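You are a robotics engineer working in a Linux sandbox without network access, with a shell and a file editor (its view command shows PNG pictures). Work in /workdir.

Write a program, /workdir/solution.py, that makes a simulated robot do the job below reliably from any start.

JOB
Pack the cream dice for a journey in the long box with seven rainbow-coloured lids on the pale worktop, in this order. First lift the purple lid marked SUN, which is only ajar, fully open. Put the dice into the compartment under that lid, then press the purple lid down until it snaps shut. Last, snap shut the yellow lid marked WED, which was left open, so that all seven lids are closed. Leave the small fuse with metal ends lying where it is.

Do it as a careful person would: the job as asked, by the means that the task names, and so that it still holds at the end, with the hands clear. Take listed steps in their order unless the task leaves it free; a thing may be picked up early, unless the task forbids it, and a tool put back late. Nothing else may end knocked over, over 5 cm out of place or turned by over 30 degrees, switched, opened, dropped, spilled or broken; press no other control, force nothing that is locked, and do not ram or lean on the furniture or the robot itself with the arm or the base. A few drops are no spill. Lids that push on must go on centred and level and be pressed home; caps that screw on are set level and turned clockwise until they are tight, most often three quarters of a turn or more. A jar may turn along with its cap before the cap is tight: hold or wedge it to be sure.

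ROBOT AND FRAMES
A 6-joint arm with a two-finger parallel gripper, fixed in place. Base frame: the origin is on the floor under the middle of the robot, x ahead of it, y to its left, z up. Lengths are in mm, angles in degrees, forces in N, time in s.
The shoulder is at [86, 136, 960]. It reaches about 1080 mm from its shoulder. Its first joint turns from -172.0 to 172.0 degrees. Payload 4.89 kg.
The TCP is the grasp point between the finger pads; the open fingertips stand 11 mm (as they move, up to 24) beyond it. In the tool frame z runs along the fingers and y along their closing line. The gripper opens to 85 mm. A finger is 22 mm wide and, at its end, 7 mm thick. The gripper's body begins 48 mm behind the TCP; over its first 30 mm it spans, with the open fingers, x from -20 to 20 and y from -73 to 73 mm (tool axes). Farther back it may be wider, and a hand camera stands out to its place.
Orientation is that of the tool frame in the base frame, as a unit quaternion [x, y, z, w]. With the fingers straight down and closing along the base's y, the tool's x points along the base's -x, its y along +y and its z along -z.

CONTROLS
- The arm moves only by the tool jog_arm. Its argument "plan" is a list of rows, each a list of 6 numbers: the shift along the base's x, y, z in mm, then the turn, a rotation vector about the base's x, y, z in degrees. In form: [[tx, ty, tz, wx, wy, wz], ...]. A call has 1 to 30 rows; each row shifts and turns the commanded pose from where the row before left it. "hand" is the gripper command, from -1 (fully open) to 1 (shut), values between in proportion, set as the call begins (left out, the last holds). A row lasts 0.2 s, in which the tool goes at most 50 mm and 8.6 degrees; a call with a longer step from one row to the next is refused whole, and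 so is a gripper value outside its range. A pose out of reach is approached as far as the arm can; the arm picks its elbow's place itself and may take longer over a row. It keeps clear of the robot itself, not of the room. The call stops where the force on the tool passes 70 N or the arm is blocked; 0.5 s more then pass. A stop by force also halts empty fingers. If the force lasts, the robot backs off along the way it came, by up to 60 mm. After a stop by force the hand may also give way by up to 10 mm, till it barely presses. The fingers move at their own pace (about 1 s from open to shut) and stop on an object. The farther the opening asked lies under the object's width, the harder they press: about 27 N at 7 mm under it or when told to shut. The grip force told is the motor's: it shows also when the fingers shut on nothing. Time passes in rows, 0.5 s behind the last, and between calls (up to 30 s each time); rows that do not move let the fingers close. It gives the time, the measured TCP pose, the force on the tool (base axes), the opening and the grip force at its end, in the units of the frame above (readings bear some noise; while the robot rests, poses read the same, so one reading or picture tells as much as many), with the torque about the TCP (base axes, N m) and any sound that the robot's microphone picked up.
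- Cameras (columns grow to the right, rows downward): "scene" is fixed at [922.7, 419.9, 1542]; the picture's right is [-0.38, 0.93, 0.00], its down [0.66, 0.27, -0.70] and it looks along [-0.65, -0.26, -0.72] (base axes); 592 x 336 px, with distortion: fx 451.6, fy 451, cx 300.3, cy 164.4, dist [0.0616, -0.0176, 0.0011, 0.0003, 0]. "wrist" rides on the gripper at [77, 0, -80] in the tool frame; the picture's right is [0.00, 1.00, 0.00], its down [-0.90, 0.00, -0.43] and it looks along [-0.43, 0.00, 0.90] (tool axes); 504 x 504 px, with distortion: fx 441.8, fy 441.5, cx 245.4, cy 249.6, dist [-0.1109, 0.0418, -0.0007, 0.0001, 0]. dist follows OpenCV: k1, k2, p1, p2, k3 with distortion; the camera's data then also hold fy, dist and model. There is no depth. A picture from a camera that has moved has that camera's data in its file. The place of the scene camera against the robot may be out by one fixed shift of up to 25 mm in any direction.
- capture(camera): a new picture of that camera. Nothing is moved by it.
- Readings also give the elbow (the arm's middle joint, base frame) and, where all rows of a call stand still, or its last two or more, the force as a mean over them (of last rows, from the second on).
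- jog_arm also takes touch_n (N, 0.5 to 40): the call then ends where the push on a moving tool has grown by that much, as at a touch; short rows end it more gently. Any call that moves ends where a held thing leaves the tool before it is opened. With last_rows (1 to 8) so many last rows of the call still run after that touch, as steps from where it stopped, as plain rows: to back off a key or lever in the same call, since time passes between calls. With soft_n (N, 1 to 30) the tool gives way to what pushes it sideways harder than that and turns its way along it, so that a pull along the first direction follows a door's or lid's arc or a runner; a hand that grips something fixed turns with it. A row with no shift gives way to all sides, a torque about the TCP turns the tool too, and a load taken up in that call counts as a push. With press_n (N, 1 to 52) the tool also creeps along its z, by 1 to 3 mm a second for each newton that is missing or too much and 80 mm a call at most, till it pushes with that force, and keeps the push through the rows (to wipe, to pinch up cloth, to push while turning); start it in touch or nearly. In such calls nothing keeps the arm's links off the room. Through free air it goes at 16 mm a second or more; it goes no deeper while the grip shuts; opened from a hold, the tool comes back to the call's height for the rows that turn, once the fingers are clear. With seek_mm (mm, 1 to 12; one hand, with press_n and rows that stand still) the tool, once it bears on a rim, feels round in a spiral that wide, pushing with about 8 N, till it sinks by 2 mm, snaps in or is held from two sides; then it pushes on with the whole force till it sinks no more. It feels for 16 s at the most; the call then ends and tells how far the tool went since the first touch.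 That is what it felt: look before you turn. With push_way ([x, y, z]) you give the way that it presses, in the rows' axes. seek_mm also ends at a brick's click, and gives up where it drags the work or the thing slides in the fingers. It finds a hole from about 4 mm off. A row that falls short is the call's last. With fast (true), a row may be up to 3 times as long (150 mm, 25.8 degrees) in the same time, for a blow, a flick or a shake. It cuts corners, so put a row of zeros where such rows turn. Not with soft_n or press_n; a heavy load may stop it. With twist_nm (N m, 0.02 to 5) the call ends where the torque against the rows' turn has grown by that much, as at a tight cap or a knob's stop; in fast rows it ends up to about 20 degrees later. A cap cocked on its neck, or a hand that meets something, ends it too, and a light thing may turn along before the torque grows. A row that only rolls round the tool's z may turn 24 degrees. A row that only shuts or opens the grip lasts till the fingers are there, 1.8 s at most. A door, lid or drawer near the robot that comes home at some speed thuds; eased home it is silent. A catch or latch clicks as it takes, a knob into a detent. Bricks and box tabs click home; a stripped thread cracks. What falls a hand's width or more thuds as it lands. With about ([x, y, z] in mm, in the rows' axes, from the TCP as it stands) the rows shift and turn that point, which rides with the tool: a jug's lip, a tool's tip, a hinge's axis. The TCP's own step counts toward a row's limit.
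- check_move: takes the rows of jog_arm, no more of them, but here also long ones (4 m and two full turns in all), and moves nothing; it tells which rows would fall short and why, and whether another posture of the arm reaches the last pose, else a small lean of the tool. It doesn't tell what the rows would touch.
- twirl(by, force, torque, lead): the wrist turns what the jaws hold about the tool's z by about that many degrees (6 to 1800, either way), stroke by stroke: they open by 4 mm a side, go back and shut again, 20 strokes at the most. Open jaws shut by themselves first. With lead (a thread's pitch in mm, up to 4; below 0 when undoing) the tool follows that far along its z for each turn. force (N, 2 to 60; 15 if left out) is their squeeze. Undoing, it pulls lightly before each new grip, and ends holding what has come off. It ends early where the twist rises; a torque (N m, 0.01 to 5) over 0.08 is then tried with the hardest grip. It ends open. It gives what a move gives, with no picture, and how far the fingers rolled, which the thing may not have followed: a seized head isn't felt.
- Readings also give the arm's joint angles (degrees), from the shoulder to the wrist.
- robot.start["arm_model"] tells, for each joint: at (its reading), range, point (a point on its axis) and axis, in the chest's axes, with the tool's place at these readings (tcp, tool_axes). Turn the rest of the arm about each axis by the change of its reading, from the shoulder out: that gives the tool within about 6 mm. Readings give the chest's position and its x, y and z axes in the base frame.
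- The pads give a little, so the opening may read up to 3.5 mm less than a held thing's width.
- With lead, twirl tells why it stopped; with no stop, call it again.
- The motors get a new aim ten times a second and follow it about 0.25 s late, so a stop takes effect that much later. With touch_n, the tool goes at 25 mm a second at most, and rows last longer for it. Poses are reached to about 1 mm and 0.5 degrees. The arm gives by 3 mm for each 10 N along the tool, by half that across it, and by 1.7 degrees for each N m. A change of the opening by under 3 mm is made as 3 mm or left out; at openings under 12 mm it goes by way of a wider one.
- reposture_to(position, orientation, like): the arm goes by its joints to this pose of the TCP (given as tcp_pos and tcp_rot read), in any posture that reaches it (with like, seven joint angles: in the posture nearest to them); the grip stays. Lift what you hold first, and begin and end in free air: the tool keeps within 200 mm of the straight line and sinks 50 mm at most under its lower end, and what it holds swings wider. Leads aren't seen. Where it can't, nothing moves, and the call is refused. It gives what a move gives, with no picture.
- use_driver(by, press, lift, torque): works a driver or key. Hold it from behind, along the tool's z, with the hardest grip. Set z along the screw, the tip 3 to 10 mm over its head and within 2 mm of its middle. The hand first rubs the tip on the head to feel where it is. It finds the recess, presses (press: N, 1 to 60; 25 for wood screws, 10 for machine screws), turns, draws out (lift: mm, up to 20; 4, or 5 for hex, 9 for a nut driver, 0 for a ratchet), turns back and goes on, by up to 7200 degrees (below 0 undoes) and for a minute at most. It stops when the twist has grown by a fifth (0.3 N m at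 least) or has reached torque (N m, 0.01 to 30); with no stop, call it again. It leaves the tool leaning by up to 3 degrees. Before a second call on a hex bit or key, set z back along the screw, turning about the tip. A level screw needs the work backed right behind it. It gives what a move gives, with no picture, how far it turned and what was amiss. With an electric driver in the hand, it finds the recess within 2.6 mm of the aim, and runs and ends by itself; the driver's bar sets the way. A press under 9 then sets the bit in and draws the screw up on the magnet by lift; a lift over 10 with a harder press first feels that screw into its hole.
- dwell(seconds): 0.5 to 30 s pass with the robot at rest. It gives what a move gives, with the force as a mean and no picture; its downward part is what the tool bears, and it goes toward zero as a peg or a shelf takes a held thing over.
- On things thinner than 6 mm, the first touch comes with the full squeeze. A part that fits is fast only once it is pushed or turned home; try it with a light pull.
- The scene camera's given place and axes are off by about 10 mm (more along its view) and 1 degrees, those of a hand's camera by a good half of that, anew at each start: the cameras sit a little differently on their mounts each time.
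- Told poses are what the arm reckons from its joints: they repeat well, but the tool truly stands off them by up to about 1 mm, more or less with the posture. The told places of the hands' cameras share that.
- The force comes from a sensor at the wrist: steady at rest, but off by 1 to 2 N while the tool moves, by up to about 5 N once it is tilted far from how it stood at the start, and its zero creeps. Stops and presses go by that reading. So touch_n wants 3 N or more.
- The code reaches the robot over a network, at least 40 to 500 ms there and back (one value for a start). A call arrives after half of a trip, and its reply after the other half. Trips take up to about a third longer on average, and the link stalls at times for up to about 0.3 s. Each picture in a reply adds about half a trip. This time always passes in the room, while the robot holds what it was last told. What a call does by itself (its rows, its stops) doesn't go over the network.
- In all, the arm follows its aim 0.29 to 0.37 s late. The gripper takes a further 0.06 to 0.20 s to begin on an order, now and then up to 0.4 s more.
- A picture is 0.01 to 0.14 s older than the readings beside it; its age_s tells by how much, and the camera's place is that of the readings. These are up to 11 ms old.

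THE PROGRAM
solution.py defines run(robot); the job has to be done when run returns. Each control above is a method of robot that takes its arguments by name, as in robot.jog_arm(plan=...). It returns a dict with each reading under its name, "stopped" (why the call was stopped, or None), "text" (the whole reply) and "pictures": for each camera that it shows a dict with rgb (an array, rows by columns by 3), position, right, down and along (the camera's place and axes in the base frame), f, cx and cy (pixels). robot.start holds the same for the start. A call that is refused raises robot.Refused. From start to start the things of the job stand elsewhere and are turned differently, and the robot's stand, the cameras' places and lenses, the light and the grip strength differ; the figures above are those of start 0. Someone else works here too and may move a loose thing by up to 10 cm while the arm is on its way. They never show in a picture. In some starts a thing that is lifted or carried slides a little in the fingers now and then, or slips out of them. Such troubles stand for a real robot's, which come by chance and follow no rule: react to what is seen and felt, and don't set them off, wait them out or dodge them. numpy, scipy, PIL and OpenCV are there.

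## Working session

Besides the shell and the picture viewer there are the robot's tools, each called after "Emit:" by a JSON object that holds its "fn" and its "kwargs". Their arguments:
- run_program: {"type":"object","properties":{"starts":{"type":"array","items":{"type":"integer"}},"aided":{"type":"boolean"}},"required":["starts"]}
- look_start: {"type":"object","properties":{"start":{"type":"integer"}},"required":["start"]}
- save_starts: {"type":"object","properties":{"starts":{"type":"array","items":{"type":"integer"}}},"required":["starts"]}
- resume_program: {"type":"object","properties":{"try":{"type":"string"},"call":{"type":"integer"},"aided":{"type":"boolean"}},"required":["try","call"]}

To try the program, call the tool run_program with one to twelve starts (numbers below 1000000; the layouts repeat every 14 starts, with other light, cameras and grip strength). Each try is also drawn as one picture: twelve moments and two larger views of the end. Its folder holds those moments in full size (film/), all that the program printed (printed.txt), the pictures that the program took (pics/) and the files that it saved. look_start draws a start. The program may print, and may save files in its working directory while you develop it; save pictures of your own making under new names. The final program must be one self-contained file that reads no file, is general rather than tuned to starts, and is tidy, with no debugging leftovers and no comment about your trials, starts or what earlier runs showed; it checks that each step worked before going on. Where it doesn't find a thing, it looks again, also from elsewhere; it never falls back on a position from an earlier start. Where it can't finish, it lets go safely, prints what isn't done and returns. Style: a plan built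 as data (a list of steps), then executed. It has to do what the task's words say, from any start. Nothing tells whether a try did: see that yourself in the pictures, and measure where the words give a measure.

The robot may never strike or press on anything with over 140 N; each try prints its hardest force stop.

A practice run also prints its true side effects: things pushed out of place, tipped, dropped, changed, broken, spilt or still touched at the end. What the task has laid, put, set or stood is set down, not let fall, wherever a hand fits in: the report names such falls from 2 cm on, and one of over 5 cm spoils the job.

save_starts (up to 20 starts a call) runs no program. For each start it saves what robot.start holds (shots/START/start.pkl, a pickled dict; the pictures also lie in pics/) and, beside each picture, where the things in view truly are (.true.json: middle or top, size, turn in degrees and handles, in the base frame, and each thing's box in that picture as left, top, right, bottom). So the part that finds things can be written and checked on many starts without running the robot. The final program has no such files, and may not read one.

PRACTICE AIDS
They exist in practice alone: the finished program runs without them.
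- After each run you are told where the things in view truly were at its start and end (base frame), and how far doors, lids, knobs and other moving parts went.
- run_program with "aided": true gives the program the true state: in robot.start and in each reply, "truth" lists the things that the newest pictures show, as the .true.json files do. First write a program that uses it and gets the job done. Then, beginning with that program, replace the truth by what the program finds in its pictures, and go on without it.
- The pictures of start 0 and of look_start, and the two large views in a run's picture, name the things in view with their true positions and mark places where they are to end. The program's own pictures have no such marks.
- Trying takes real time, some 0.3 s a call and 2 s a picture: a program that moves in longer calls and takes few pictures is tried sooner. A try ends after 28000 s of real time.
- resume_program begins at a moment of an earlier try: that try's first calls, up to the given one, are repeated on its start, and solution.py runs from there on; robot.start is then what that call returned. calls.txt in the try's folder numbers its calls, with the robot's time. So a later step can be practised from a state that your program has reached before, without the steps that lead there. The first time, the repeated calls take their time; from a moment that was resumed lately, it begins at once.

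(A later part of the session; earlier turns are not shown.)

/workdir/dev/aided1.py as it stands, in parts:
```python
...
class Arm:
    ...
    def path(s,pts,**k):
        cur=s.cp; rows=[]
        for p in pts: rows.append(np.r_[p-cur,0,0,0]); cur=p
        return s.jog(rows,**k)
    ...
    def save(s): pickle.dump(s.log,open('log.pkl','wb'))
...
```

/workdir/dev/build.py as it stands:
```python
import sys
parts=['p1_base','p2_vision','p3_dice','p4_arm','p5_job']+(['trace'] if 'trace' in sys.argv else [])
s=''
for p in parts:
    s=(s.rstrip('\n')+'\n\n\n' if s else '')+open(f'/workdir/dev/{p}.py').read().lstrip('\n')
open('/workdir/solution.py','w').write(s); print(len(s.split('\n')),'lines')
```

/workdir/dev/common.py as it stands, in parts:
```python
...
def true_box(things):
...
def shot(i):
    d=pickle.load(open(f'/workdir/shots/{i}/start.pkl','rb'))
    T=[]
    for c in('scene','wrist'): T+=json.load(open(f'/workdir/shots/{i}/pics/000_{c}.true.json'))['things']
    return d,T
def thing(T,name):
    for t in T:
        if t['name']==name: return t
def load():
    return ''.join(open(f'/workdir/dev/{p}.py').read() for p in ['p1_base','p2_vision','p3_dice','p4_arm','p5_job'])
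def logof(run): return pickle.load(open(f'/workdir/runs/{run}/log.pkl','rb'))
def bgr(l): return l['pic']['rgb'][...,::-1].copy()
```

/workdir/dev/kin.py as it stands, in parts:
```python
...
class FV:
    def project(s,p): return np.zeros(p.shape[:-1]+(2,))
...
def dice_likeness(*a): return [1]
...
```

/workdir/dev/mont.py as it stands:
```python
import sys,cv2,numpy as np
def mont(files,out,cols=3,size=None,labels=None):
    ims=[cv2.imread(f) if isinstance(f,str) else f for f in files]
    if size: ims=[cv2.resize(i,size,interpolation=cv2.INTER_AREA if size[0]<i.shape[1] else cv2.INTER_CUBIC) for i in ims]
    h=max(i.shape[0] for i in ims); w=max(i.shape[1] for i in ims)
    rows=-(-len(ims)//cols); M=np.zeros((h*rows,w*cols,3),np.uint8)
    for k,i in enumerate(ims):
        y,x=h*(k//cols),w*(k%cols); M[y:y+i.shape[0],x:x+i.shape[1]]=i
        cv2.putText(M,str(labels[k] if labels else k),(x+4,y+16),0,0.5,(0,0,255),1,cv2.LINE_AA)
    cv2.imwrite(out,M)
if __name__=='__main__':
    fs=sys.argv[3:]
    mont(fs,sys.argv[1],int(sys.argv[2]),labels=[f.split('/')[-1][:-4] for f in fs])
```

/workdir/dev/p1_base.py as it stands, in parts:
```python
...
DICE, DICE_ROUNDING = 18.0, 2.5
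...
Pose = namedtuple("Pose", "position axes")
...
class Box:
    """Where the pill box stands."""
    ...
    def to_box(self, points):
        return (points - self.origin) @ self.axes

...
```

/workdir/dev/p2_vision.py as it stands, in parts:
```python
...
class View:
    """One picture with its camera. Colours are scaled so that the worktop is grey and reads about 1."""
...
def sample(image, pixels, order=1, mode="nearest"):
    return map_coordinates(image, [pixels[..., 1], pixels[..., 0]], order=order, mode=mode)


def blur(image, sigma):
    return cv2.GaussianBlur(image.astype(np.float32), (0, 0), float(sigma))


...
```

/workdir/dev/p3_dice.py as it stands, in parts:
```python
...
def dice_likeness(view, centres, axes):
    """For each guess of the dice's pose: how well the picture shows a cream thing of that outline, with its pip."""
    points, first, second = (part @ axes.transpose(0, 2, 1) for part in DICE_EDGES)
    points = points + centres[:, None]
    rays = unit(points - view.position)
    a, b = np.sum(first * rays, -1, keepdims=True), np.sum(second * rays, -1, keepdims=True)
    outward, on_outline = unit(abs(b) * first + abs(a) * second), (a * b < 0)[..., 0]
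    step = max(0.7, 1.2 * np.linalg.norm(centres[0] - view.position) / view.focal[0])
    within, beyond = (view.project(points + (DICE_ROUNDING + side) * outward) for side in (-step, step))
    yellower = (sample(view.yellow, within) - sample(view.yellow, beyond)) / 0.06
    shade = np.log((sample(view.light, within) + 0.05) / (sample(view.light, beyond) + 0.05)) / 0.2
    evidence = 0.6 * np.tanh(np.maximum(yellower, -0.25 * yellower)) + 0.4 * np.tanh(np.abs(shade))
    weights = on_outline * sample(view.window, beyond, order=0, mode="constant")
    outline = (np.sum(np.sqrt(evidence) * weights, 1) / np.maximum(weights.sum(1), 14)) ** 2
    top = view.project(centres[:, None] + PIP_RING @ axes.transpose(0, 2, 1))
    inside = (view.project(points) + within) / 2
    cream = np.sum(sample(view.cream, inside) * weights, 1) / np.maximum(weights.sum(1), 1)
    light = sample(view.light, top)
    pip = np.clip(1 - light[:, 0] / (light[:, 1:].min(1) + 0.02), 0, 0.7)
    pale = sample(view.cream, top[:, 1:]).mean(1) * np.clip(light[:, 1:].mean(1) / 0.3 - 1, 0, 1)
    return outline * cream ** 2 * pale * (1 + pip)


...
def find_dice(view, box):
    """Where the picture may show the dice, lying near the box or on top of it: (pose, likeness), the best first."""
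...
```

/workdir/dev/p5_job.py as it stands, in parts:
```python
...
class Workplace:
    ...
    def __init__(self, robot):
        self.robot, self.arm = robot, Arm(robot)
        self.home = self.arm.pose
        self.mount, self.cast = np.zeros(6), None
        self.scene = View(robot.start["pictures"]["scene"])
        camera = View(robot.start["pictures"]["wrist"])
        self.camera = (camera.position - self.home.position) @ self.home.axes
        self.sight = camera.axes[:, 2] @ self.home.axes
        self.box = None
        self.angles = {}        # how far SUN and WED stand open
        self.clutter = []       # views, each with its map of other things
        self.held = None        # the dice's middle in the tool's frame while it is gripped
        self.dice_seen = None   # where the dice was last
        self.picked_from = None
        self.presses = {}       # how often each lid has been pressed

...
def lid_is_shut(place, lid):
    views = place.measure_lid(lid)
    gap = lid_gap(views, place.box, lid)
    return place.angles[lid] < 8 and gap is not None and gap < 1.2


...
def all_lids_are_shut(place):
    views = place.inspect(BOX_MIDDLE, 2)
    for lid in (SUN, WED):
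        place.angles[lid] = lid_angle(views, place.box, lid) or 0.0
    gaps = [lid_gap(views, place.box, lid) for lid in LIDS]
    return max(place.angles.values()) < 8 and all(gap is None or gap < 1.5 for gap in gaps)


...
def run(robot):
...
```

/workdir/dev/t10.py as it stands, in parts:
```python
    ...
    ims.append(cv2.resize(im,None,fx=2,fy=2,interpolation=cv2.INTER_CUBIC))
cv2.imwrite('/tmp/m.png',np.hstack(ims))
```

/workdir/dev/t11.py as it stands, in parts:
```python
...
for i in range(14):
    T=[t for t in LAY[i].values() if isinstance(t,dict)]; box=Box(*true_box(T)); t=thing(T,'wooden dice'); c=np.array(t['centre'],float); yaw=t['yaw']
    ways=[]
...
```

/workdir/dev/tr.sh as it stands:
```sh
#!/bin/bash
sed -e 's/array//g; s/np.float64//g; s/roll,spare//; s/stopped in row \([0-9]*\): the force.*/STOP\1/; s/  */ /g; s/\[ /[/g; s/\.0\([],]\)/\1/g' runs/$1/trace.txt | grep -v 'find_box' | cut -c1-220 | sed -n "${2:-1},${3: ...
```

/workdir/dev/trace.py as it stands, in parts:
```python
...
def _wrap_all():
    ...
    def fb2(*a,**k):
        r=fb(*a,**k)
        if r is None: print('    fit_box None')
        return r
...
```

```bash
cd /workdir && sed -i 's/gap is not None and gap < 1.2/gap is not None and gap < 1.8/; s/gap is None or gap < 1.5/gap is None or gap < 1.8/' dev/p5_job.py && python3 dev/build.py trace && cat > dev/sum.py <<'E'
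"""One-line summaries of runs from their traces."""
from common import *
import re,os
exec(load())
np.set_printoptions(precision=1, suppress=True, linewidth=200)
for d in sorted(glob.glob(f'/workdir/runs/{sys.argv[1]}_start*'),key=lambda x:int(x.split('start')[1])):
    t=open(d+'/trace.txt').read().replace('np.float64','').replace('array','')
    L=pickle.load(open(d+'/log.pkl','rb'))
    tr=re.findall(r'(?:Trouble|Not done): (.{0,45})',t)
    gaps=[float(x) for x in re.findall(r"lid_gap \('\w+', (-?[\d.]+)\)",t)]
    ang=re.findall(r"lid_angle \('(\w)\w+', ([\d.]+|None)\)",t)
    lk=[float(x) for x in re.findall(r"fit_dice \[.*\] -?\d+ ([\d.]+)",t)]
    cal=re.findall(r"calibrate \(\(\[(.*?)\]\), \(\[(.*?)\]\), \(?([\d.]+)",t)
    be=[];du=None
    for l in L:
        if l['truth'] and l['box'] is not None and l['mount'].any():
            try: tb=Box(*true_box(l['truth']))
            except Exception: continue
            if sum('lid' in x['name'] for x in l['truth'])>4:
                be.append(tb.to_box(l['box'][:3]))
            x=thing(l['truth'],'wooden dice')
            if x and l['held'] is not None: du=tb.to_box(np.array(x['centre']))
    be=np.array(be)
    print(os.path.basename(d)[4:],len(L),'pics',t.count('Done:'),'done; z',cal and cal[-1][1].split(',')[2].strip(),cal and cal[-1][2],'ang',' '.join(a+b.replace('.0','') for a,b in ang),'| gap',gaps and (min(gaps),max(gaps)),'lk',lk,
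          'None',t.count('fit_box None'), 'hold',re.findall(r'choose_hold (.*)',t)[-1:], *(('boxerr',np.median(be,0),'dice',du) if len(be) else ()),tr or '', 'presses',t.count('touch 12'),t.count('touch 24'),t.count('touch 42'))
E
python3 dev/sum.py 011
```

```text
1190 lines
start0 30 pics 6 done; z 909.8 0.53 ang S35 W109 S123 S124 S2 W0 S2 W2 | gap (-0.13, 1.02) lk [1.0, 1.07, 1.07, 1.16, 1.41] None 1 hold ['[90.   0.  -0.4]'] boxerr [-0.8  0.6 -0.2] dice [ 0.4 -4.3 41. ]  presses 2 0 0
start8 29 pics 6 done; z 910. 0.47 ang S35 W109 S124 S124 S0 W0 S2 W1 | gap (-0.41, 0.69) lk [0.94, 1.03, 0.93, 1.11, 1.47] None 1 hold ['[90.   0.  -0.1]'] boxerr [ 0.2 -1.  -0. ] dice [-0.1 -2.1 41. ]  presses 2 0 0
start11 29 pics 6 done; z 908.7 0.38 ang S35 W109 S123 S123 S2 W0 S1 W0 | gap (-0.05, 0.65) lk [1.01, 1.06, 0.97, 0.91, 1.36] None 1 hold ['[270.    0.  -30.4]'] boxerr [-0.2 -1.1 -1.3] dice [-0.5 -2.4 40. ]  presses 2 0 0
```

Emit:
{"fn": "run_program", "kwargs": {"starts": [3,5,9,10,12,13], "aided": true}}

```text
start 3: the program ran to its end; ended at 162 s after 90 calls; force stops 0; side effects: none; picture: runs/012_start3/film.png
truly, at the start (base frame, mm): morning pill box Sunday lid middle [666.0, 491.0, 947.0], turned to 35.0 degrees (shut 0.0, open 125.0); wooden dice middle [372.0, 587.0, 919.0], turned 29.0 degrees; pill box top [663.0, 491.0, 912.0], turned -94.0 degrees; morning pill box Wednesday lid middle [699.0, 593.0, 954.0], turned to 110.0 degrees (shut 0.0, open 125.0); washing-up sponge middle [320.0, 670.0, 926.0]; washing-up liquid middle [295.0, 780.0, 1022.0], turned -90.0 degrees; thirteen amp fuse middle [470.0, 580.0, 913.0], turned -90.0 degrees
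truly, at the end (base frame, mm): morning pill box Sunday lid middle [663.0, 491.0, 934.0], turned to -0.0 degrees (shut 0.0, open 125.0); pill box top [664.0, 491.0, 912.0], turned -93.0 degrees; morning pill box Wednesday lid middle [669.0, 595.0, 934.0], turned to -0.0 degrees (shut 0.0, open 125.0); morning pill box Saturday lid middle [665.0, 517.0, 934.0], turned to -0.0 degrees (shut 0.0, open 125.0); morning pill box Friday lid middle [666.0, 543.0, 934.0], turned to -0.0 degrees (shut 0.0, open 125.0); morning pill box Thursday lid middle [668.0, 569.0, 934.0], turned to -0.0 degrees (shut 0.0, open 125.0); morning pill box Tuesday lid middle [671.0, 621.0, 934.0], turned to -0.0 degrees (shut 0.0, open 125.0); morning pill box middle [669.0, 569.0, 921.0], turned -93.0 degrees; morning pill box Monday lid middle [672.0, 647.0, 934.0], turned to -0.0 degrees (shut 0.0, open 125.0); thirteen amp fuse middle [470.0, 580.0, 913.0], turned -90.0 degrees; filter jug funnel middle [470.0, 800.0, 1065.0], turned -90.0 degrees; filter jug middle [470.0, 772.0, 985.0], turned -90.0 degrees; washing-up sponge middle [320.0, 670.0, 926.0]
truly, parts that move: morning pill box Sunday lid turns from 0 (shut) to 125 (open) degrees: 35 at the start, -0 to 125 on the way, -0 at the end; morning pill box Wednesday lid turns from 0 (shut) to 125 (open) degrees: 110 at the start, -0 to 110.1 on the way, -0 at the end; morning pill box Saturday lid turns from 0 (shut) to 125 (open) degrees: -0 at the start, -0 to -0 on the way, -0 at the end; morning pill box Friday lid turns from 0 (shut) to 125 (open) degrees: -0 at the start, -0 to -0 on the way, -0 at the end; morning pill box Thursday lid turns from 0 (shut) to 125 (open) degrees: -0 at the start, -0 to -0 on the way, -0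 at the end; morning pill box Tuesday lid turns from 0 (shut) to 125 (open) degrees: -0 at the start, -0 to -0 on the way, -0 at the end; morning pill box Monday lid turns from 0 (shut) to 125 (open) degrees: -0 at the start, -0 to -0 on the way, -0 at the end

start 5: the program ran to its end; ended at 238 s after 127 calls; force stops 0; side effects: none; picture: runs/012_start5/film.png
truly, at the start (base frame, mm): morning pill box Sunday lid middle [746.0, 477.0, 947.0], turned to 35.0 degrees (shut 0.0, open 125.0); wooden dice middle [396.0, 390.0, 919.0], turned 172.0 degrees; pill box top [743.0, 475.0, 912.0], turned -57.0 degrees; morning pill box Wednesday lid middle [712.0, 578.0, 954.0], turned to 110.0 degrees (shut 0.0, open 125.0); thirteen amp fuse middle [420.0, 530.0, 913.0], turned -90.0 degrees; washing-up sponge middle [270.0, 620.0, 926.0]; filter jug funnel middle [420.0, 750.0, 1065.0], turned -90.0 degrees; filter jug middle [420.0, 722.0, 985.0], turned -90.0 degrees; morning pill box Tuesday lid middle [672.0, 584.0, 934.0], turned to -0.0 degrees (shut 0.0, open 125.0); morning pill box Thursday lid middle [700.0, 540.0, 934.0], turned to -0.0 degrees (shut 0.0, open 125.0); morning pill box Monday lid middle [658.0, 606.0, 934.0], turned to -0.0 degrees (shut 0.0, open 125.0); morning pill box Friday lid middle [714.0, 518.0, 934.0], turned to -0.0 degrees (shut 0.0, open 125.0); washing-up liquid middle [245.0, 730.0, 1022.0], turned -90.0 degrees; morning pill box Saturday lid middle [728.0, 497.0, 934.0], turned to -0.0 degrees (shut 0.0, open 125.0); morning pill box middle [701.0, 541.0, 921.0], turned -57.0 degrees; kitchen drawer unit top drawer middle [470.0, 569.0, 772.0], slid to 0.0 (shut 0.0, open 500.0)
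truly, at the end (base frame, mm): morning pill box Sunday lid middle [745.0, 476.0, 934.0], turned to -0.0 degrees (shut 0.0, open 125.0); pill box top [746.0, 476.0, 912.0], turned -56.0 degrees; morning pill box Wednesday lid middle [687.0, 563.0, 934.0], turned to -0.0 degrees (shut 0.0, open 125.0); morning pill box Thursday lid middle [702.0, 541.0, 934.0], turned to -0.0 degrees (shut 0.0, open 125.0); morning pill box Friday lid middle [716.0, 519.0, 934.0], turned to -0.0 degrees (shut 0.0, open 125.0); morning pill box Tuesday lid middle [673.0, 584.0, 934.0], turned to -0.0 degrees (shut 0.0, open 125.0); morning pill box Saturday lid middle [731.0, 498.0, 934.0], turned to -0.0 degrees (shut 0.0, open 125.0); morning pill box Monday lid middle [659.0, 606.0, 934.0], turned to -0.0 degrees (shut 0.0, open 125.0); morning pill box middle [703.0, 541.0, 921.0], turned -56.0 degrees; kettle lid middle [905.0, 716.0, 1125.0], turned to -0.0 degrees (shut 0.0, open 82.0); thirteen amp fuse middle [420.0, 530.0, 913.0], turned -90.0 degrees; filter jug funnel middle [420.0, 750.0, 1065.0], turned -90.0 degrees; filter jug middle [420.0, 722.0, 985.0], turned -90.0 degrees; kettle middle [896.0, 742.0, 1024.0], turned 110.0 degrees; kettle base middle [906.0, 713.0, 921.0], turned 110.0 degrees; kitchen drawer unit top drawer middle [470.0, 569.0, 772.0], slid to 0.0 (shut 0.0, open 500.0)
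truly, parts that move: morning pill box Sunday lid turns from 0 (shut) to 125 (open) degrees: 35 at the start, -0 to 125 on the way, -0 at the end; morning pill box Wednesday lid turns from 0 (shut) to 125 (open) degrees: 110 at the start, -0 to 110.1 on the way, -0 at the end; morning pill box Tuesday lid turns from 0 (shut) to 125 (open) degrees: -0 at the start, -0 to -0 on the way, -0 at the end; morning pill box Thursday lid turns from 0 (shut) to 125 (open) degrees: -0 at the start, -0 to -0 on the way, -0 at the end; morning pill box Monday lid turns from 0 (shut) to 125 (open) degrees: -0 at the start, -0 to -0 on the way, -0 at the end; morning pill box Friday lid turns from 0 (shut) to 125 (open) degrees: -0 at the start, -0 to -0 on the way, -0 at the end; morning pill box Saturday lid turns from 0 (shut) to 125 (open) degrees: -0 at the start, -0 to -0 on the way, -0 at the end; kitchen drawer unit top drawer slides from 0 (shut) to 500 (open) mm: 0 at the start, 0 to 0 on the way, 0 at the end
Trouble: the dice isn't where it was.
Trouble: a move ended early (stopped in row 24: the held thing left the tool; the commanded pose is now the measured one).

start 9: the program ran to its end; ended at 194 s after 89 calls; force stops 0; side effects: none; picture: runs/012_start9/film.png
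truly, at the start (base frame, mm): morning pill box Sunday lid middle [615.0, 581.0, 947.0], turned to 35.0 degrees (shut 0.0, open 125.0); wooden dice middle [515.0, 465.0, 919.0], turned -98.0 degrees; pill box top [614.0, 578.0, 912.0], turned -18.0 degrees; morning pill box Wednesday lid middle [524.0, 638.0, 954.0], turned to 110.0 degrees (shut 0.0, open 125.0); washing-up sponge middle [270.0, 670.0, 926.0]; washing-up liquid middle [245.0, 780.0, 1022.0], turned -90.0 degrees; kitchen sink tap spout middle [-44.0, 897.0, 1182.0], turned to 0.0 degrees (shut 0.0, open 60.0)
truly, at the end (base frame, mm): morning pill box Sunday lid middle [615.0, 578.0, 934.0], turned to -0.0 degrees (shut 0.0, open 125.0); pill box top [615.0, 579.0, 912.0], turned -18.0 degrees; morning pill box Wednesday lid middle [515.0, 610.0, 934.0], turned to -0.0 degrees (shut 0.0, open 125.0); morning pill box Thursday lid middle [540.0, 602.0, 934.0], turned to -0.0 degrees (shut 0.0, open 125.0); morning pill box Friday lid middle [565.0, 594.0, 934.0], turned to -0.0 degrees (shut 0.0, open 125.0); morning pill box Tuesday lid middle [491.0, 618.0, 934.0], turned to -0.0 degrees (shut 0.0, open 125.0); morning pill box Saturday lid middle [590.0, 586.0, 934.0], turned to -0.0 degrees (shut 0.0, open 125.0); filter jug funnel middle [420.0, 800.0, 1065.0], turned -90.0 degrees; morning pill box Monday lid middle [466.0, 626.0, 934.0], turned to -0.0 degrees (shut 0.0, open 125.0); morning pill box middle [541.0, 603.0, 921.0], turned -18.0 degrees; thirteen amp fuse middle [420.0, 580.0, 913.0], turned -90.0 degrees; filter jug middle [420.0, 772.0, 985.0], turned -90.0 degrees; washing-up sponge middle [270.0, 670.0, 926.0]; washing-up liquid middle [245.0, 780.0, 1022.0], turned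 -90.0 degrees; kitchen drawer unit top drawer middle [470.0, 619.0, 772.0], slid to 0.0 (shut 0.0, open 500.0)
truly, parts that move: morning pill box Sunday lid turns from 0 (shut) to 125 (open) degrees: 35 at the start, -0 to 125 on the way, -0 at the end; morning pill box Wednesday lid turns from 0 (shut) to 125 (open) degrees: 110 at the start, -0 to 110.1 on the way, -0 at the end; kitchen sink tap spout turns from 0 (shut) to 60 (open) degrees: 0 at the start, 0 to 0 on the way, 0 at the end; morning pill box Tuesday lid turns from 0 (shut) to 125 (open) degrees: -0 at the start, -0 to -0 on the way, -0 at the end; morning pill box Monday lid turns from 0 (shut) to 125 (open) degrees: -0 at the start, -0 to -0 on the way, -0 at the end; morning pill box Thursday lid turns from 0 (shut) to 125 (open) degrees: -0 at the start, -0 to -0 on the way, -0 at the end; morning pill box Friday lid turns from 0 (shut) to 125 (open) degrees: -0 at the start, -0 to -0 on the way, -0 at the end; morning pill box Saturday lid turns from 0 (shut) to 125 (open) degrees: -0 at the start, -0 to -0 on the way, -0 at the end

start 10: the program ran to its end; ended at 155 s after 83 calls; force stops 0; side effects: none; picture: runs/012_start10/film.png
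truly, at the start (base frame, mm): morning pill box Sunday lid middle [736.0, 513.0, 947.0], turned to 35.0 degrees (shut 0.0, open 125.0); wooden dice middle [354.0, 553.0, 919.0], turned -27.0 degrees; pill box top [739.0, 511.0, 912.0], turned 50.0 degrees; morning pill box Wednesday lid middle [650.0, 450.0, 954.0], turned to 110.0 degrees (shut 0.0, open 125.0)
truly, at the end (base frame, mm): morning pill box Sunday lid middle [739.0, 512.0, 934.0], turned to -0.0 degrees (shut 0.0, open 125.0); pill box top [738.0, 512.0, 912.0], turned 51.0 degrees; morning pill box Wednesday lid middle [673.0, 431.0, 934.0], turned to -0.0 degrees (shut 0.0, open 125.0); morning pill box Tuesday lid middle [656.0, 411.0, 934.0], turned to -0.0 degrees (shut 0.0, open 125.0); morning pill box Thursday lid middle [689.0, 451.0, 934.0], turned to -0.0 degrees (shut 0.0, open 125.0); morning pill box Monday lid middle [640.0, 391.0, 934.0], turned to -0.0 degrees (shut 0.0, open 125.0); morning pill box Friday lid middle [706.0, 471.0, 934.0], turned to -0.0 degrees (shut 0.0, open 125.0); morning pill box Saturday lid middle [722.0, 491.0, 934.0], turned to -0.0 degrees (shut 0.0, open 125.0); morning pill box middle [689.0, 452.0, 921.0], turned 51.0 degrees; thirteen amp fuse middle [520.0, 580.0, 913.0], turned -90.0 degrees; filter jug funnel middle [520.0, 800.0, 1065.0], turned -90.0 degrees
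truly, parts that move: morning pill box Sunday lid turns from 0 (shut) to 125 (open) degrees: 35 at the start, -0 to 125 on the way, -0 at the end; morning pill box Wednesday lid turns from 0 (shut) to 125 (open) degrees: 110 at the start, -0 to 110.1 on the way, -0 at the end; morning pill box Monday lid turns from 0 (shut) to 125 (open) degrees: -0 at the start, -0 to -0 on the way, -0 at the end; morning pill box Tuesday lid turns from 0 (shut) to 125 (open) degrees: -0 at the start, -0 to -0 on the way, -0 at the end; morning pill box Thursday lid turns from 0 (shut) to 125 (open) degrees: -0 at the start, -0 to -0 on the way, -0 at the end; morning pill box Friday lid turns from 0 (shut) to 125 (open) degrees: -0 at the start, -0 to -0 on the way, -0 at the end; morning pill box Saturday lid turns from 0 (shut) to 125 (open) degrees: -0 at the start, -0 to -0 on the way, -0 at the end; kitchen drawer unit top drawer slides from 0 (shut) to 500 (open) mm: 0 at the start, 0 to 0 on the way, 0 at the end

start 12: the program ran to its end; ended at 211 s after 93 calls; force stops 0; side effects: none; picture: runs/012_start12/film.png
truly, at the start (base frame, mm): morning pill box Sunday lid middle [743.0, 552.0, 947.0], turned to 35.0 degrees (shut 0.0, open 125.0); wooden dice middle [387.0, 328.0, 919.0], turned -53.0 degrees; pill box top [746.0, 551.0, 912.0], turned 65.0 degrees; morning pill box Wednesday lid middle [676.0, 468.0, 954.0], turned to 110.0 degrees (shut 0.0, open 125.0); thirteen amp fuse middle [520.0, 530.0, 913.0], turned -90.0 degrees; morning pill box Monday lid middle [681.0, 409.0, 934.0], turned to -0.0 degrees (shut 0.0, open 125.0); morning pill box Tuesday lid middle [692.0, 432.0, 934.0], turned to -0.0 degrees (shut 0.0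, open 125.0); morning pill box Thursday lid middle [714.0, 479.0, 934.0], turned to -0.0 degrees (shut 0.0, open 125.0); morning pill box middle [713.0, 480.0, 921.0], turned 65.0 degrees; morning pill box Friday lid middle [725.0, 503.0, 934.0], turned to -0.0 degrees (shut 0.0, open 125.0); filter jug funnel middle [520.0, 750.0, 1065.0], turned -90.0 degrees; washing-up liquid middle [345.0, 730.0, 1022.0], turned -90.0 degrees; morning pill box Saturday lid middle [736.0, 527.0, 934.0], turned to -0.0 degrees (shut 0.0, open 125.0); filter jug middle [520.0, 722.0, 985.0], turned -90.0 degrees
truly, at the end (base frame, mm): morning pill box Sunday lid middle [746.0, 551.0, 934.0], turned to -0.0 degrees (shut 0.0, open 125.0); wooden dice middle [751.0, 547.0, 923.0], turned -20.0 degrees; pill box top [745.0, 551.0, 912.0], turned 66.0 degrees; morning pill box Wednesday lid middle [703.0, 456.0, 934.0], turned to -0.0 degrees (shut 0.0, open 125.0); morning pill box Thursday lid middle [713.0, 480.0, 934.0], turned to -0.0 degrees (shut 0.0, open 125.0); morning pill box Tuesday lid middle [692.0, 432.0, 934.0], turned to -0.0 degrees (shut 0.0, open 125.0); morning pill box Friday lid middle [724.0, 504.0, 934.0], turned to -0.0 degrees (shut 0.0, open 125.0); morning pill box Monday lid middle [681.0, 409.0, 934.0], turned to -0.0 degrees (shut 0.0, open 125.0); morning pill box Saturday lid middle [735.0, 527.0, 934.0], turned to -0.0 degrees (shut 0.0, open 125.0); morning pill box middle [713.0, 480.0, 921.0], turned 66.0 degrees; thirteen amp fuse middle [520.0, 530.0, 913.0], turned -90.0 degrees; filter jug funnel middle [520.0, 750.0, 1065.0], turned -90.0 degrees; filter jug middle [520.0, 722.0, 985.0], turned -90.0 degrees; kettle lid middle [1005.0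, 716.0, 1125.0], turned to -0.0 degrees (shut 0.0, open 82.0); kettle middle [996.0, 742.0, 1024.0], turned 110.0 degrees
truly, parts that move: morning pill box Sunday lid turns from 0 (shut) to 125 (open) degrees: 35 at the start, -0 to 125 on the way, -0 at the end; morning pill box Wednesday lid turns from 0 (shut) to 125 (open) degrees: 110 at the start, -0 to 110.1 on the way, -0 at the end; morning pill box Monday lid turns from 0 (shut) to 125 (open) degrees: -0 at the start, -0 to -0 on the way, -0 at the end; morning pill box Tuesday lid turns from 0 (shut) to 125 (open) degrees: -0 at the start, -0 to -0 on the way, -0 at the end; morning pill box Thursday lid turns from 0 (shut) to 125 (open) degrees: -0 at the start, -0 to -0 on the way, -0 at the end; morning pill box Friday lid turns from 0 (shut) to 125 (open) degrees: -0 at the start, -0 to -0 on the way, -0 at the end; morning pill box Saturday lid turns from 0 (shut) to 125 (open) degrees: -0 at the start, -0 to -0 on the way, -0 at the end; kettle lid turns from 0 (shut) to 82 (open) degrees: -0 at the start, -0 to -0 on the way, -0 at the end

start 13: the program ran to its end; ended at 157 s after 93 calls; force stops 0; side effects: none; picture: runs/012_start13/film.png
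truly, at the start (base frame, mm): morning pill box Sunday lid middle [798.0, 384.0, 947.0], turned to 35.0 degrees (shut 0.0, open 125.0); wooden dice middle [659.0, 511.0, 919.0], turned 35.0 degrees; pill box top [797.0, 381.0, 912.0], turned -23.0 degrees; morning pill box Wednesday lid middle [712.0, 448.0, 954.0], turned to 110.0 degrees (shut 0.0, open 125.0); washing-up sponge middle [370.0, 620.0, 926.0]; thirteen amp fuse middle [520.0, 530.0, 913.0], turned -90.0 degrees; washing-up liquid middle [345.0, 730.0, 1022.0], turned -90.0 degrees; filter jug funnel middle [520.0, 750.0, 1065.0], turned -90.0 degrees; morning pill box Monday lid middle [653.0, 440.0, 934.0], turned to -0.0 degrees (shut 0.0, open 125.0); filter jug middle [520.0, 722.0, 985.0], turned -90.0 degrees; morning pill box Tuesday lid middle [677.0, 430.0, 934.0], turned to -0.0 degrees (shut 0.0, open 125.0); morning pill box Thursday lid middle [725.0, 410.0, 934.0], turned to -0.0 degrees (shut 0.0, open 125.0); morning pill box middle [725.0, 411.0, 921.0], turned -23.0 degrees; morning pill box Friday lid middle [749.0, 400.0, 934.0], turned to -0.0 degrees (shut 0.0, open 125.0)
truly, at the end (base frame, mm): morning pill box Sunday lid middle [797.0, 381.0, 934.0], turned to -0.0 degrees (shut 0.0, open 125.0); pill box top [798.0, 382.0, 912.0], turned -22.0 degrees; morning pill box Wednesday lid middle [701.0, 420.0, 934.0], turned to -0.0 degrees (shut 0.0, open 125.0); morning pill box Thursday lid middle [725.0, 410.0, 934.0], turned to -0.0 degrees (shut 0.0, open 125.0); morning pill box Friday lid middle [749.0, 400.0, 934.0], turned to -0.0 degrees (shut 0.0, open 125.0); morning pill box Tuesday lid middle [677.0, 430.0, 934.0], turned to -0.0 degrees (shut 0.0, open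 125.0); morning pill box Saturday lid middle [773.0, 391.0, 934.0], turned to -0.0 degrees (shut 0.0, open 125.0); morning pill box Monday lid middle [653.0, 440.0, 934.0], turned to -0.0 degrees (shut 0.0, open 125.0); morning pill box middle [725.0, 411.0, 921.0], turned -22.0 degrees; thirteen amp fuse middle [520.0, 530.0, 913.0], turned -90.0 degrees; filter jug funnel middle [520.0, 750.0, 1065.0], turned -90.0 degrees; filter jug middle [520.0, 722.0, 985.0], turned -90.0 degrees; kitchen drawer unit top drawer middle [570.0, 569.0, 772.0], slid to 0.0 (shut 0.0, open 500.0)
truly, parts that move: morning pill box Sunday lid turns from 0 (shut) to 125 (open) degrees: 35 at the start, -0 to 125 on the way, -0 at the end; morning pill box Wednesday lid turns from 0 (shut) to 125 (open) degrees: 110 at the start, -0 to 110.1 on the way, -0 at the end; morning pill box Monday lid turns from 0 (shut) to 125 (open) degrees: -0 at the start, -0 to -0 on the way, -0 at the end; morning pill box Tuesday lid turns from 0 (shut) to 125 (open) degrees: -0 at the start, -0 to -0 on the way, -0 at the end; morning pill box Thursday lid turns from 0 (shut) to 125 (open) degrees: -0 at the start, -0 to -0 on the way, -0 at the end; morning pill box Friday lid turns from 0 (shut) to 125 (open) degrees: -0 at the start, -0 to -0 on the way, -0 at the end; morning pill box Saturday lid turns from 0 (shut) to 125 (open) degrees: -0 at the start, -0 to -0 on the way, -0 at the end; kitchen drawer unit top drawer slides from 0 (shut) to 500 (open) mm: 0 at the start, 0 to 0 on the way, 0 at the end
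```

```bash
cd /workdir; python3 dev/sum.py 012; dev/tr.sh 012_start5 17 52 | sed 's/boxerr \[[^]]*\]//' | cut -c1-170
```

```text
start3 29 pics 6 done; z 910.6 0.3 ang S35 W109 S124 S125 S0 W1 S1 W1 | gap (-0.14, 0.47) lk [0.97, 1.12, 1.11, 1.22, 1.44] None 0 hold ['[270.    0.    0.1]'] boxerr [-0.7  0.1  0.6] dice [-0.9 -2.2 41. ]  presses 2 0 0
start5 42 pics 6 done; z 909.6 0.32 ang S35 W109 S123 S124 S124 S123 S1 W0 S2 W0 | gap (0.01, 1.02) lk [0.99, 0.97, 0.09, 0.0, 0.96, 1.0, 1.04, 1.05, 0.01, 0.59, 0.62, 0.67, 0.8, 0.85] None 0 hold ['[270.   0.  -0.]'] boxerr [-0.4  1.  -0.4] dice [-0.7 -1.7 40. ] ["the dice isn't where it was.", 'a move ended early (stopped in row 24: the he'] presses 2 0 0
start9 29 pics 6 done; z 910.7 0.38 ang S35 W109 S123 S123 S2 W1 S2 W0 | gap (0.05, 1.0) lk [1.04, 1.02, 1.16, 1.31, 1.43] None 0 hold ['[270.    0.    0.2]'] boxerr [-0.8  1.1  0.7] dice [-1.4 -1.5 41. ]  presses 2 0 0
start10 29 pics 6 done; z 911.5 0.48 ang S36 W109 S124 S124 S1 W0 S1 W0 | gap (-0.71, 0.57) lk [0.98, 1.14, 1.15, 1.15, 1.4] None 1 hold ['[90.   0.  -0.1]'] boxerr [-0.2 -0.8  1.5] dice [-0.3 -4.7 39. ]  presses 2 0 0
start12 29 pics 6 done; z 910.1 0.44 ang S36 W109 S124 S124 S0 W0 S1 W0 | gap (-0.64, 0.36) lk [0.8, 0.95, 1.04, 1.11, 1.31] None 1 hold ['[ 90.    0.  -11.9]'] boxerr [0.5 0.9 0.1] dice [ 1.1 -3.1 41. ]  presses 2 0 0
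start13 29 pics 6 done; z 910.7 0.41 ang S35 W109 S123 S123 S2 W0 S2 W0 | gap (-0.17, 0.54) lk [1.02, 1.11, 1.09, 1.15, 1.37] None 0 hold ['[270.    0.    0.3]'] boxerr [-0.4 -0.9  0.7] dice [-0.5 -3.1 42. ]  presses 2 0 0
Done: lift the SUN lid fully open.
 find_dice [(([397. , 386.1, 918.6]), 1.04), (([396.7, 385.9, 918.6]), 1.04), (([187.4, 450.5, 918.6]), 0.4)]
 pic 10 t=56.4 [319.9 334.4 1193.4] [-0.1 253.8] lean 0  dice ([396, 390, 919], ([-120.6, -339.3, 9. ]), None) [125, 110]
 find_dice [(([396.1, 389.7, 918.6]), 0.94), (([396.1, 389.6, 918.6]), 0.94), (([559.1, 314.2, 918.6]), 0.23)]
 pic 11 t=60.0 [387.1 298.3 1193.6] [-59.2 242. ] lean 0  dice ([396, 390, 919], ([-120.6, -339.3, 9. ]), None) [125, 110]
 fit_dice [396.1 389.8 918.6] 81 0.99
 choose_hold [270. 0. 0.]
 pic 12 t=67.3 [396. 390.1 1019.1] [42.7 318.7] lean 0  dice ([396, 390, 919], ([-121.3, -339.3, 9. ]), None) [125, 110]
 fit_dice [396.4 390.5 918.6] -6 0.97
 pic 13 t=71.0 [397.3 389.9 966.1] [40.7 349.7] lean 0  dice ([384, 331, 919], ([-78.8, -381.9, 9. ]), None) [125, 110]
 fit_dice [402.3 384.6 918.6] 15 0.09
Trouble: the dice isn't where it was.
 pic 14 t=76.9 [727.1 495.6 1031. ] [-40.6 30.2] lean 0  dice ([384, 331, 919], ([-78.8, -381.9, 9. ]), None) [125, 110]
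 pic 15 t=81.3 [722.6 503.9 1030.3] [40.4 32.8] lean 0  dice ([384, 331, 919], ([-78.8, -381.9, 9. ]), None) [125, 110]
 lid_angle ('SUN', 124.0)
 fit_dice [758. 463.6 924.9] 45 0.0
 pic 16 t=87.4 [319.3 337.8 1193.2] [0.1 252. ] lean 0  dice ([384, 331, 919], ([-78. , -381.8, 9. ]), None) [125, 110]
 find_dice [(([384.5, 330.8, 918.6]), 0.92), (([384.6, 330.7, 918.6]), 0.91), (([452.5, 316.8, 918.6]), 0.21)]
 pic 17 t=90.7 [383.9 250.3 1193.5] [-59.7 247.5] lean 4  dice ([384, 331, 919], ([-78. , -381.8, 9. ]), None) [125, 110]
 fit_dice [384.2 331. 918.6] -4 0.96
 choose_hold [270. 0. 0.]
 pic 18 t=102.0 [384.3 331.4 1018.6] [123.4 360.4] lean 0  dice ([384, 331, 919], ([-78.8, -381.9, 9. ]), None) [125, 110]
 fit_dice [384.7 331.4 918.6] 83 1.0
 pic 19 t=105.7 [385. 330.6 965.6] [125.4 393.4] lean 0  dice ([384, 331, 919], ([-78.8, -381.9, 9. ]), None) [125, 110]
 fit_dice [385. 330.8 918.6] 83 1.04
 pic 20 t=108.0 [385.3 330.7 943.8] [125.4 405.5] lean 0  dice ([384, 331, 919], ([-78.8, -381.9, 9. ]), None) [125, 110]
 fit_dice [384.6 331.1 918.6] -10 1.05
 choose_hold [270. 0. 0.1]
 move 25 touch None [697.6 446.6 985.3] err [-4.6 -1.1 -0.5] F [-0.3, -0.1, -0.6] w 0.0 ['stopped in row 24: the held thing left the tool; the commanded pose is now the m
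Trouble: a move ended early (stopped in row 24: the held thing left the tool; the commanded pose is now the measured one).
 pic 21 t=122.0 [727.2 495.9 1030. ] [-40. 32.] lean 0  dice ([650, 467, 919], ([-45.1, -85. , 9. ]), None) [125, 110]
 pic 22 t=126.2 [722.4 504.1 1030. ] [39.9 30.6] lean 0  dice ([650, 467, 919], ([-45.1, -85. , 9. ]), None) [125, 110]
 lid_angle ('SUN', 124.0)
 fit_dice [762.5 461.1 923.4] 67 0.01
 pic 23 t=131.0 [614.6 407.4 1184.5] [0.1 76.9] lean 0  dice ([650, 467, 919], ([-45.1, -85. , 9. ]), None) [125, 110]
 find_dice [(([650.7, 467.4, 918.6]), 0.58), (([724.7, 563.2, 942.1]), 0.37), (([647.5, 453.4, 918.6]), 0.34)]
```

```bash
cd /workdir && cat > dev/crop.py <<'E'
"""crop.py RUN k1 k2 ...: crops round the true dice (or the SUN compartment)."""
from common import *
exec(load())
def V(l): return View(l['pic'],Pose(*l['pose']),l['w'],l['mount'],l['cast'])
L=logof(sys.argv[1]); ims=[]
for k in map(int,sys.argv[2:]):
    v=V(L[k]); t=thing(L[k]['truth'] or [],'wooden dice'); p=np.array(t['centre'],float) if t else L[k]['box'][:3]+(0,0,20)
    c=v.project(p).astype(int); h=int(np.clip(28*v.focal[0]/np.linalg.norm(p-v.position),30,110))
    im=cv2.copyMakeBorder(bgr(L[k]),h,h,h,h,0)[max(c[1],0):c[1]+2*h,max(c[0],0):c[0]+2*h]
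    im=cv2.resize(im,(200,200),interpolation=cv2.INTER_CUBIC); cv2.putText(im,str(k),(3,14),0,.5,(0,0,255)); ims.append(im)
cv2.imwrite('/tmp/m.png',np.hstack(ims))
E
python3 dev/crop.py 012_start5 23 24 25 26 27 30
```

```text
(no output)
```

View /tmp/m.png

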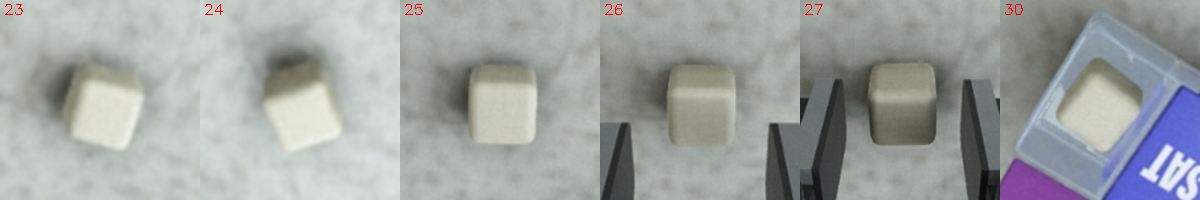

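```bash
cd /workdir && cat > dev/t12.py <<'E'
from common import *
src=load().replace("(1 + pip)","(1 + PIPW*pip)")
exec(src); PIPW=1
np.set_printoptions(precision=2, suppress=True, linewidth=170)
def V(l): return View(l['pic'],Pose(*l['pose']),l['w'],l['mount'],l['cast'])
rows=[]
items=[]
for d in sorted(glob.glob('/workdir/runs/01[1-9]_start*')):
    for k,l in enumerate(pickle.load(open(d+'/log.pkl','rb'))):
        t=thing(l['truth'] or [],'wooden dice')
        if t and t['centre'][2]<921 and l['pose'][0][2]>1150 and l['box'] is not None and l['mount'].any(): items.append((d[-12:]+f':{k}',V(l),Box(*l['box']),np.array(t['centre'],float)))
for i in range(54):
    d,T=shot(i); t=thing(json.load(open(f'/workdir/shots/{i}/pics/000_wrist.true.json'))['things'],'wooden dice')
    if t: items.append((f'shot{i}',View(d['pictures']['wrist'],Pose(np.array(d['tcp_pos']),Rotation.from_quat(d['tcp_rot']).as_matrix())),Box(*true_box(T)),np.array(t['centre'],float)))
for name,v,b,c in items:
    PIPW=1; f=find_dice(v,b)
    tr=[x for x in f if np.linalg.norm(x[0].position-c)<14]; fa=[x for x in f if np.linalg.norm(x[0].position-c)>=30 and np.linalg.norm(x[0].position-(60,0,960))<1017]
    PIPW=0
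    nop=dice_likeness(v,tr[0][0].position[None],tr[0][0].axes[None])[0] if tr else 0
    rows.append((tr[0][1] if tr else 0,nop,fa[0][1]))
    if nop<0.5 or fa[0][1]>0.33: print(name,np.array(rows[-1]),fa[0][0].position.round(),'dist',np.linalg.norm(c-v.position).round())
print(len(rows),np.percentile(rows,[0,10,50,90,100],axis=0))
E
python3 dev/t12.py
```

```text
s/011_start0:12 [1.12 0.66 0.34] [515. 297. 942.] dist 384.0
/011_start11:11 [1.04 0.65 0.49] [372. 864. 918.] dist 396.0
s/011_start8:11 [0.86 0.54 0.37] [370. 786. 919.] dist 384.0
/012_start10:10 [1.03 0.62 0.38] [322. 727. 921.] dist 385.0
/012_start12:10 [0.75 0.44 0.22] [524. 302. 919.] dist 383.0
/012_start13:11 [1.1  0.68 0.39] [693. 455. 943.] dist 399.0
s/012_start3:11 [0.94 0.62 0.49] [312. 778. 920.] dist 391.0
s/012_start5:11 [1.04 0.64 0.34] [275. 738. 919.] dist 400.0
s/012_start5:17 [1.05 0.62 0.33] [639. 554. 919.] dist 396.0
s/012_start5:23 [0.58 0.58 0.37] [725. 563. 942.] dist 380.0
shot0 [0.   0.   0.38] [600. 191. 919.] dist 423.0
shot8 [0.7  0.43 0.22] [348. 376. 919.] dist 361.0
shot9 [0.   0.   0.38] [221. 722. 919.] dist 667.0
shot10 [0.   0.   0.37] [833. 325. 919.] dist 543.0
shot11 [0.   0.   0.45] [890. 205. 919.] dist 649.0
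shot12 [0.78 0.46 0.24] [669. 387. 919.] dist 337.0
shot14 [0.87 0.51 0.52] [673. 252. 919.] dist 422.0
shot15 [0.  0.  0.4] [729. 149. 919.] dist 529.0
shot16 [0.   0.   0.33] [464. 285. 919.] dist 483.0
shot18 [0.   0.   0.48] [865. 285. 919.] dist 505.0
shot19 [0.81 0.47 0.31] [217. 581. 919.] dist 442.0
shot20 [0.88 0.54 0.4 ] [859. 295. 919.] dist 440.0
shot21 [0.   0.   0.42] [626. 158. 919.] dist 715.0
shot22 [0.   0.   0.33] [772. -36. 919.] dist 587.0
shot25 [0.   0.   0.35] [697. 207. 919.] dist 627.0
shot26 [0.   0.   0.49] [868. 262. 919.] dist 471.0
shot27 [0.32 0.32 0.28] [646. 410. 919.] dist 587.0
shot30 [0.97 0.57 0.37] [264. 658. 919.] dist 390.0
shot31 [1.1  0.64 0.34] [276. 727. 919.] dist 436.0
shot32 [0.95 0.63 0.35] [328. 678. 919.] dist 539.0
shot33 [0.83 0.49 0.33] [757. 442. 919.] dist 434.0
shot34 [0.   0.   0.33] [915. 200. 919.] dist 441.0
shot37 [0.   0.   0.41] [623. 223. 919.] dist 537.0
shot39 [0.  0.  0.2] [252. 372. 919.] dist 610.0
shot40 [0.   0.   0.39] [954. 135. 919.] dist 494.0
shot41 [0.   0.   0.44] [913. 298. 919.] dist 589.0
shot42 [0.79 0.46 0.3 ] [493. 273. 942.] dist 418.0
shot43 [0.   0.   0.57] [955. 240. 919.] dist 518.0
shot44 [0.   0.   0.38] [718. 187. 919.] dist 532.0
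shot45 [0.   0.   0.36] [540. 345. 919.] dist 459.0
shot47 [0.   0.   0.41] [659. 274. 919.] dist 570.0
shot48 [1.03 0.6  0.43] [326. 655. 919.] dist 474.0
shot49 [0.   0.   0.38] [838. 166. 919.] dist 648.0
shot50 [0.   0.   0.39] [336. 235. 919.] dist 553.0
shot52 [0.   0.   0.22] [533. 351. 919.] dist 446.0
shot53 [0.   0.   0.21] [505. 369. 919.] dist 517.0
76 [[0.   0.   0.2 ]
 [0.   0.   0.22]
 [0.87 0.54 0.3 ]
 [1.05 0.65 0.44]
 [1.12 0.7  0.57]]
```

```bash
cd /workdir && cat > dev/t13.py <<'E'
from common import *
exec(load())
def V(l): return View(l['pic'],Pose(*l['pose']),l['w'],l['mount'],l['cast'])
ims=[]
def crop(rgb,v,p,txt):
    c=v.project(np.array(p,float)).astype(int); h=40
    im=cv2.copyMakeBorder(rgb[...,::-1].copy(),h,h,h,h,0)[max(c[1],0):c[1]+2*h,max(c[0],0):c[0]+2*h]
    im=cv2.resize(im,(160,160),interpolation=cv2.INTER_CUBIC) if im.size else np.zeros((160,160,3),np.uint8); cv2.putText(im,txt,(3,14),0,.45,(0,0,255)); ims.append(im)
for run,k,p in(('011_start11',11,(372,864,918)),('011_start8',11,(370,786,919)),('012_start3',11,(312,778,920)),('012_start13',11,(693,455,943)),('012_start5',23,(725,563,942))):
    l=logof(run)[k]; crop(l['pic']['rgb'],V(l),p,run[-7:])
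for i,p in((14,(673,252,919)),(43,(955,240,919)),(26,(868,262,919))):
    d,T=shot(i); pic=d['pictures']['wrist']; crop(pic['rgb'],View(pic),p,f'f{i}')
for i in(0,10,14,18,26,43,8,12):
    d,T=shot(i); pic=d['pictures']['wrist']; crop(pic['rgb'],View(pic),thing(T,'wooden dice')['centre'],f't{i}')
cv2.imwrite('/tmp/m.png',np.vstack([np.hstack(ims[:8]),np.hstack(ims[8:])]))
E
python3 dev/t13.py
```

```text
(no output)
```

View /tmp/m.png

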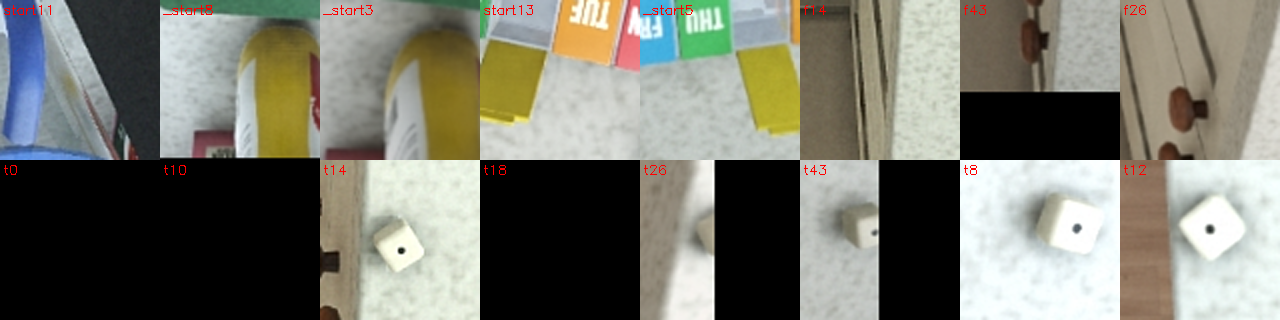

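```bash
cd /workdir && cat > dev/t14.py <<'E'
from common import *
import os
src=load().replace("(1 + pip)","(1 + PIPW*pip)")
exec(src); PIPW=1
np.set_printoptions(precision=2, suppress=True, linewidth=170)
def V(l): return View(l['pic'],Pose(*l['pose']),l['w'],l['mount'],l['cast'])
items=[]
for d in sorted(glob.glob('/workdir/runs/01[1-9]_start*')):
    for k,l in enumerate(pickle.load(open(d+'/log.pkl','rb'))):
        t=thing(l['truth'] or [],'wooden dice')
        if t and t['centre'][2]<921 and l['pose'][0][2]>1150 and l['box'] is not None and l['mount'].any(): items.append((d[-11:]+f':{k}',V(l),Box(*l['box']),np.array(t['centre'],float),0))
for i in range(54):
    d,T=shot(i); t=thing(T,'wooden dice')
    if not t: continue
    items.append((f'shot{i}',View(d['pictures']['wrist'],Pose(np.array(d['tcp_pos']),Rotation.from_quat(d['tcp_rot']).as_matrix())),Box(*true_box(T)),np.array(t['centre'],float),0))
    items.append((f'scene{i}',View(d['pictures']['scene']),Box(*true_box(T)),np.array(t['centre'],float),1))
def feats(v,p):
    c=v.project(p.position); size=DICE*v.focal[0]/np.linalg.norm(p.position-v.position)
    a=np.arange(16)*np.pi/8; ring=c+1.15*size*np.column_stack([np.cos(a),np.sin(a)])
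    Yl=blur(v.yellow,max(0.5,size/12)); C=blur(np.abs(v.chroma),max(0.5,size/12))
    inner=c+0.28*size*np.column_stack([np.cos(a),np.sin(a)])
    yi=np.median(sample(Yl,inner)); yr=sample(Yl,ring)
    return yi, np.mean(np.clip((yi-yr)/0.03,0,1)), np.mean(sample(C,ring)<0.08), np.std(sample(Yl,inner))
out=[]
for name,v,b,c,sc in items:
    PIPW=1; f=find_dice(v,b); seen=[]
    for p,lk in f:
        if lk<0.28 or np.linalg.norm(p.position-(60,0,960))>1017 or any(np.linalg.norm(p.position-q)<8 for q in seen): continue
        seen.append(p.position); d=np.linalg.norm(p.position-c)
        if 22<d<40: continue
        PIPW=0; out.append((sc,d<22,lk,dice_likeness(v,p.position[None],p.axes[None])[0],*feats(v,p)))
out=np.array(out); np.save('/tmp/f.npy',out)
for sc in(0,1):
  for t in(1,0):
    o=out[(out[:,0]==sc)&(out[:,1]==t)][:,2:]; print('scene' if sc else 'wrist','true' if t else 'false',len(o)); print(np.percentile(np.c_[o,o[:,1]*o[:,3]**2],[0,10,50,90,100],axis=0))
E
python3 dev/t14.py
```

```text
wrist true 60
[[0.28 0.23 0.   0.01 0.62 0.   0.  ]
 [0.42 0.32 0.02 0.48 0.87 0.01 0.09]
 [0.93 0.58 0.05 0.99 1.   0.02 0.55]
 [1.08 0.66 0.07 1.   1.   0.04 0.64]
 [1.13 0.72 0.1  1.   1.   0.05 0.68]]
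wrist false 124
[[ 0.28  0.2  -0.02  0.01  0.25  0.    0.  ]
 [ 0.29  0.28  0.    0.05  0.38  0.    0.  ]
 [ 0.33  0.33  0.03  0.35  0.81  0.01  0.04]
 [ 0.41  0.41  0.12  0.53  1.    0.01  0.09]
 [ 0.57  0.49  0.15  0.77  1.    0.1   0.25]]
scene true 34
[[0.41 0.36 0.01 0.22 0.56 0.   0.02]
 [0.56 0.4  0.03 0.65 0.75 0.01 0.2 ]
 [0.76 0.55 0.07 1.   1.   0.03 0.51]
 [0.97 0.7  0.11 1.   1.   0.05 0.64]
 [1.07 0.79 0.12 1.   1.   0.05 0.74]]
scene false 226
[[ 0.28  0.17 -0.01  0.    0.31  0.    0.  ]
 [ 0.29  0.22  0.01  0.16  0.56  0.    0.01]
 [ 0.33  0.32  0.04  0.48  0.75  0.02  0.07]
 [ 0.46  0.44  0.12  0.9   1.    0.07  0.31]
 [ 0.86  0.68  0.37  1.    1.    0.15  0.68]]
```

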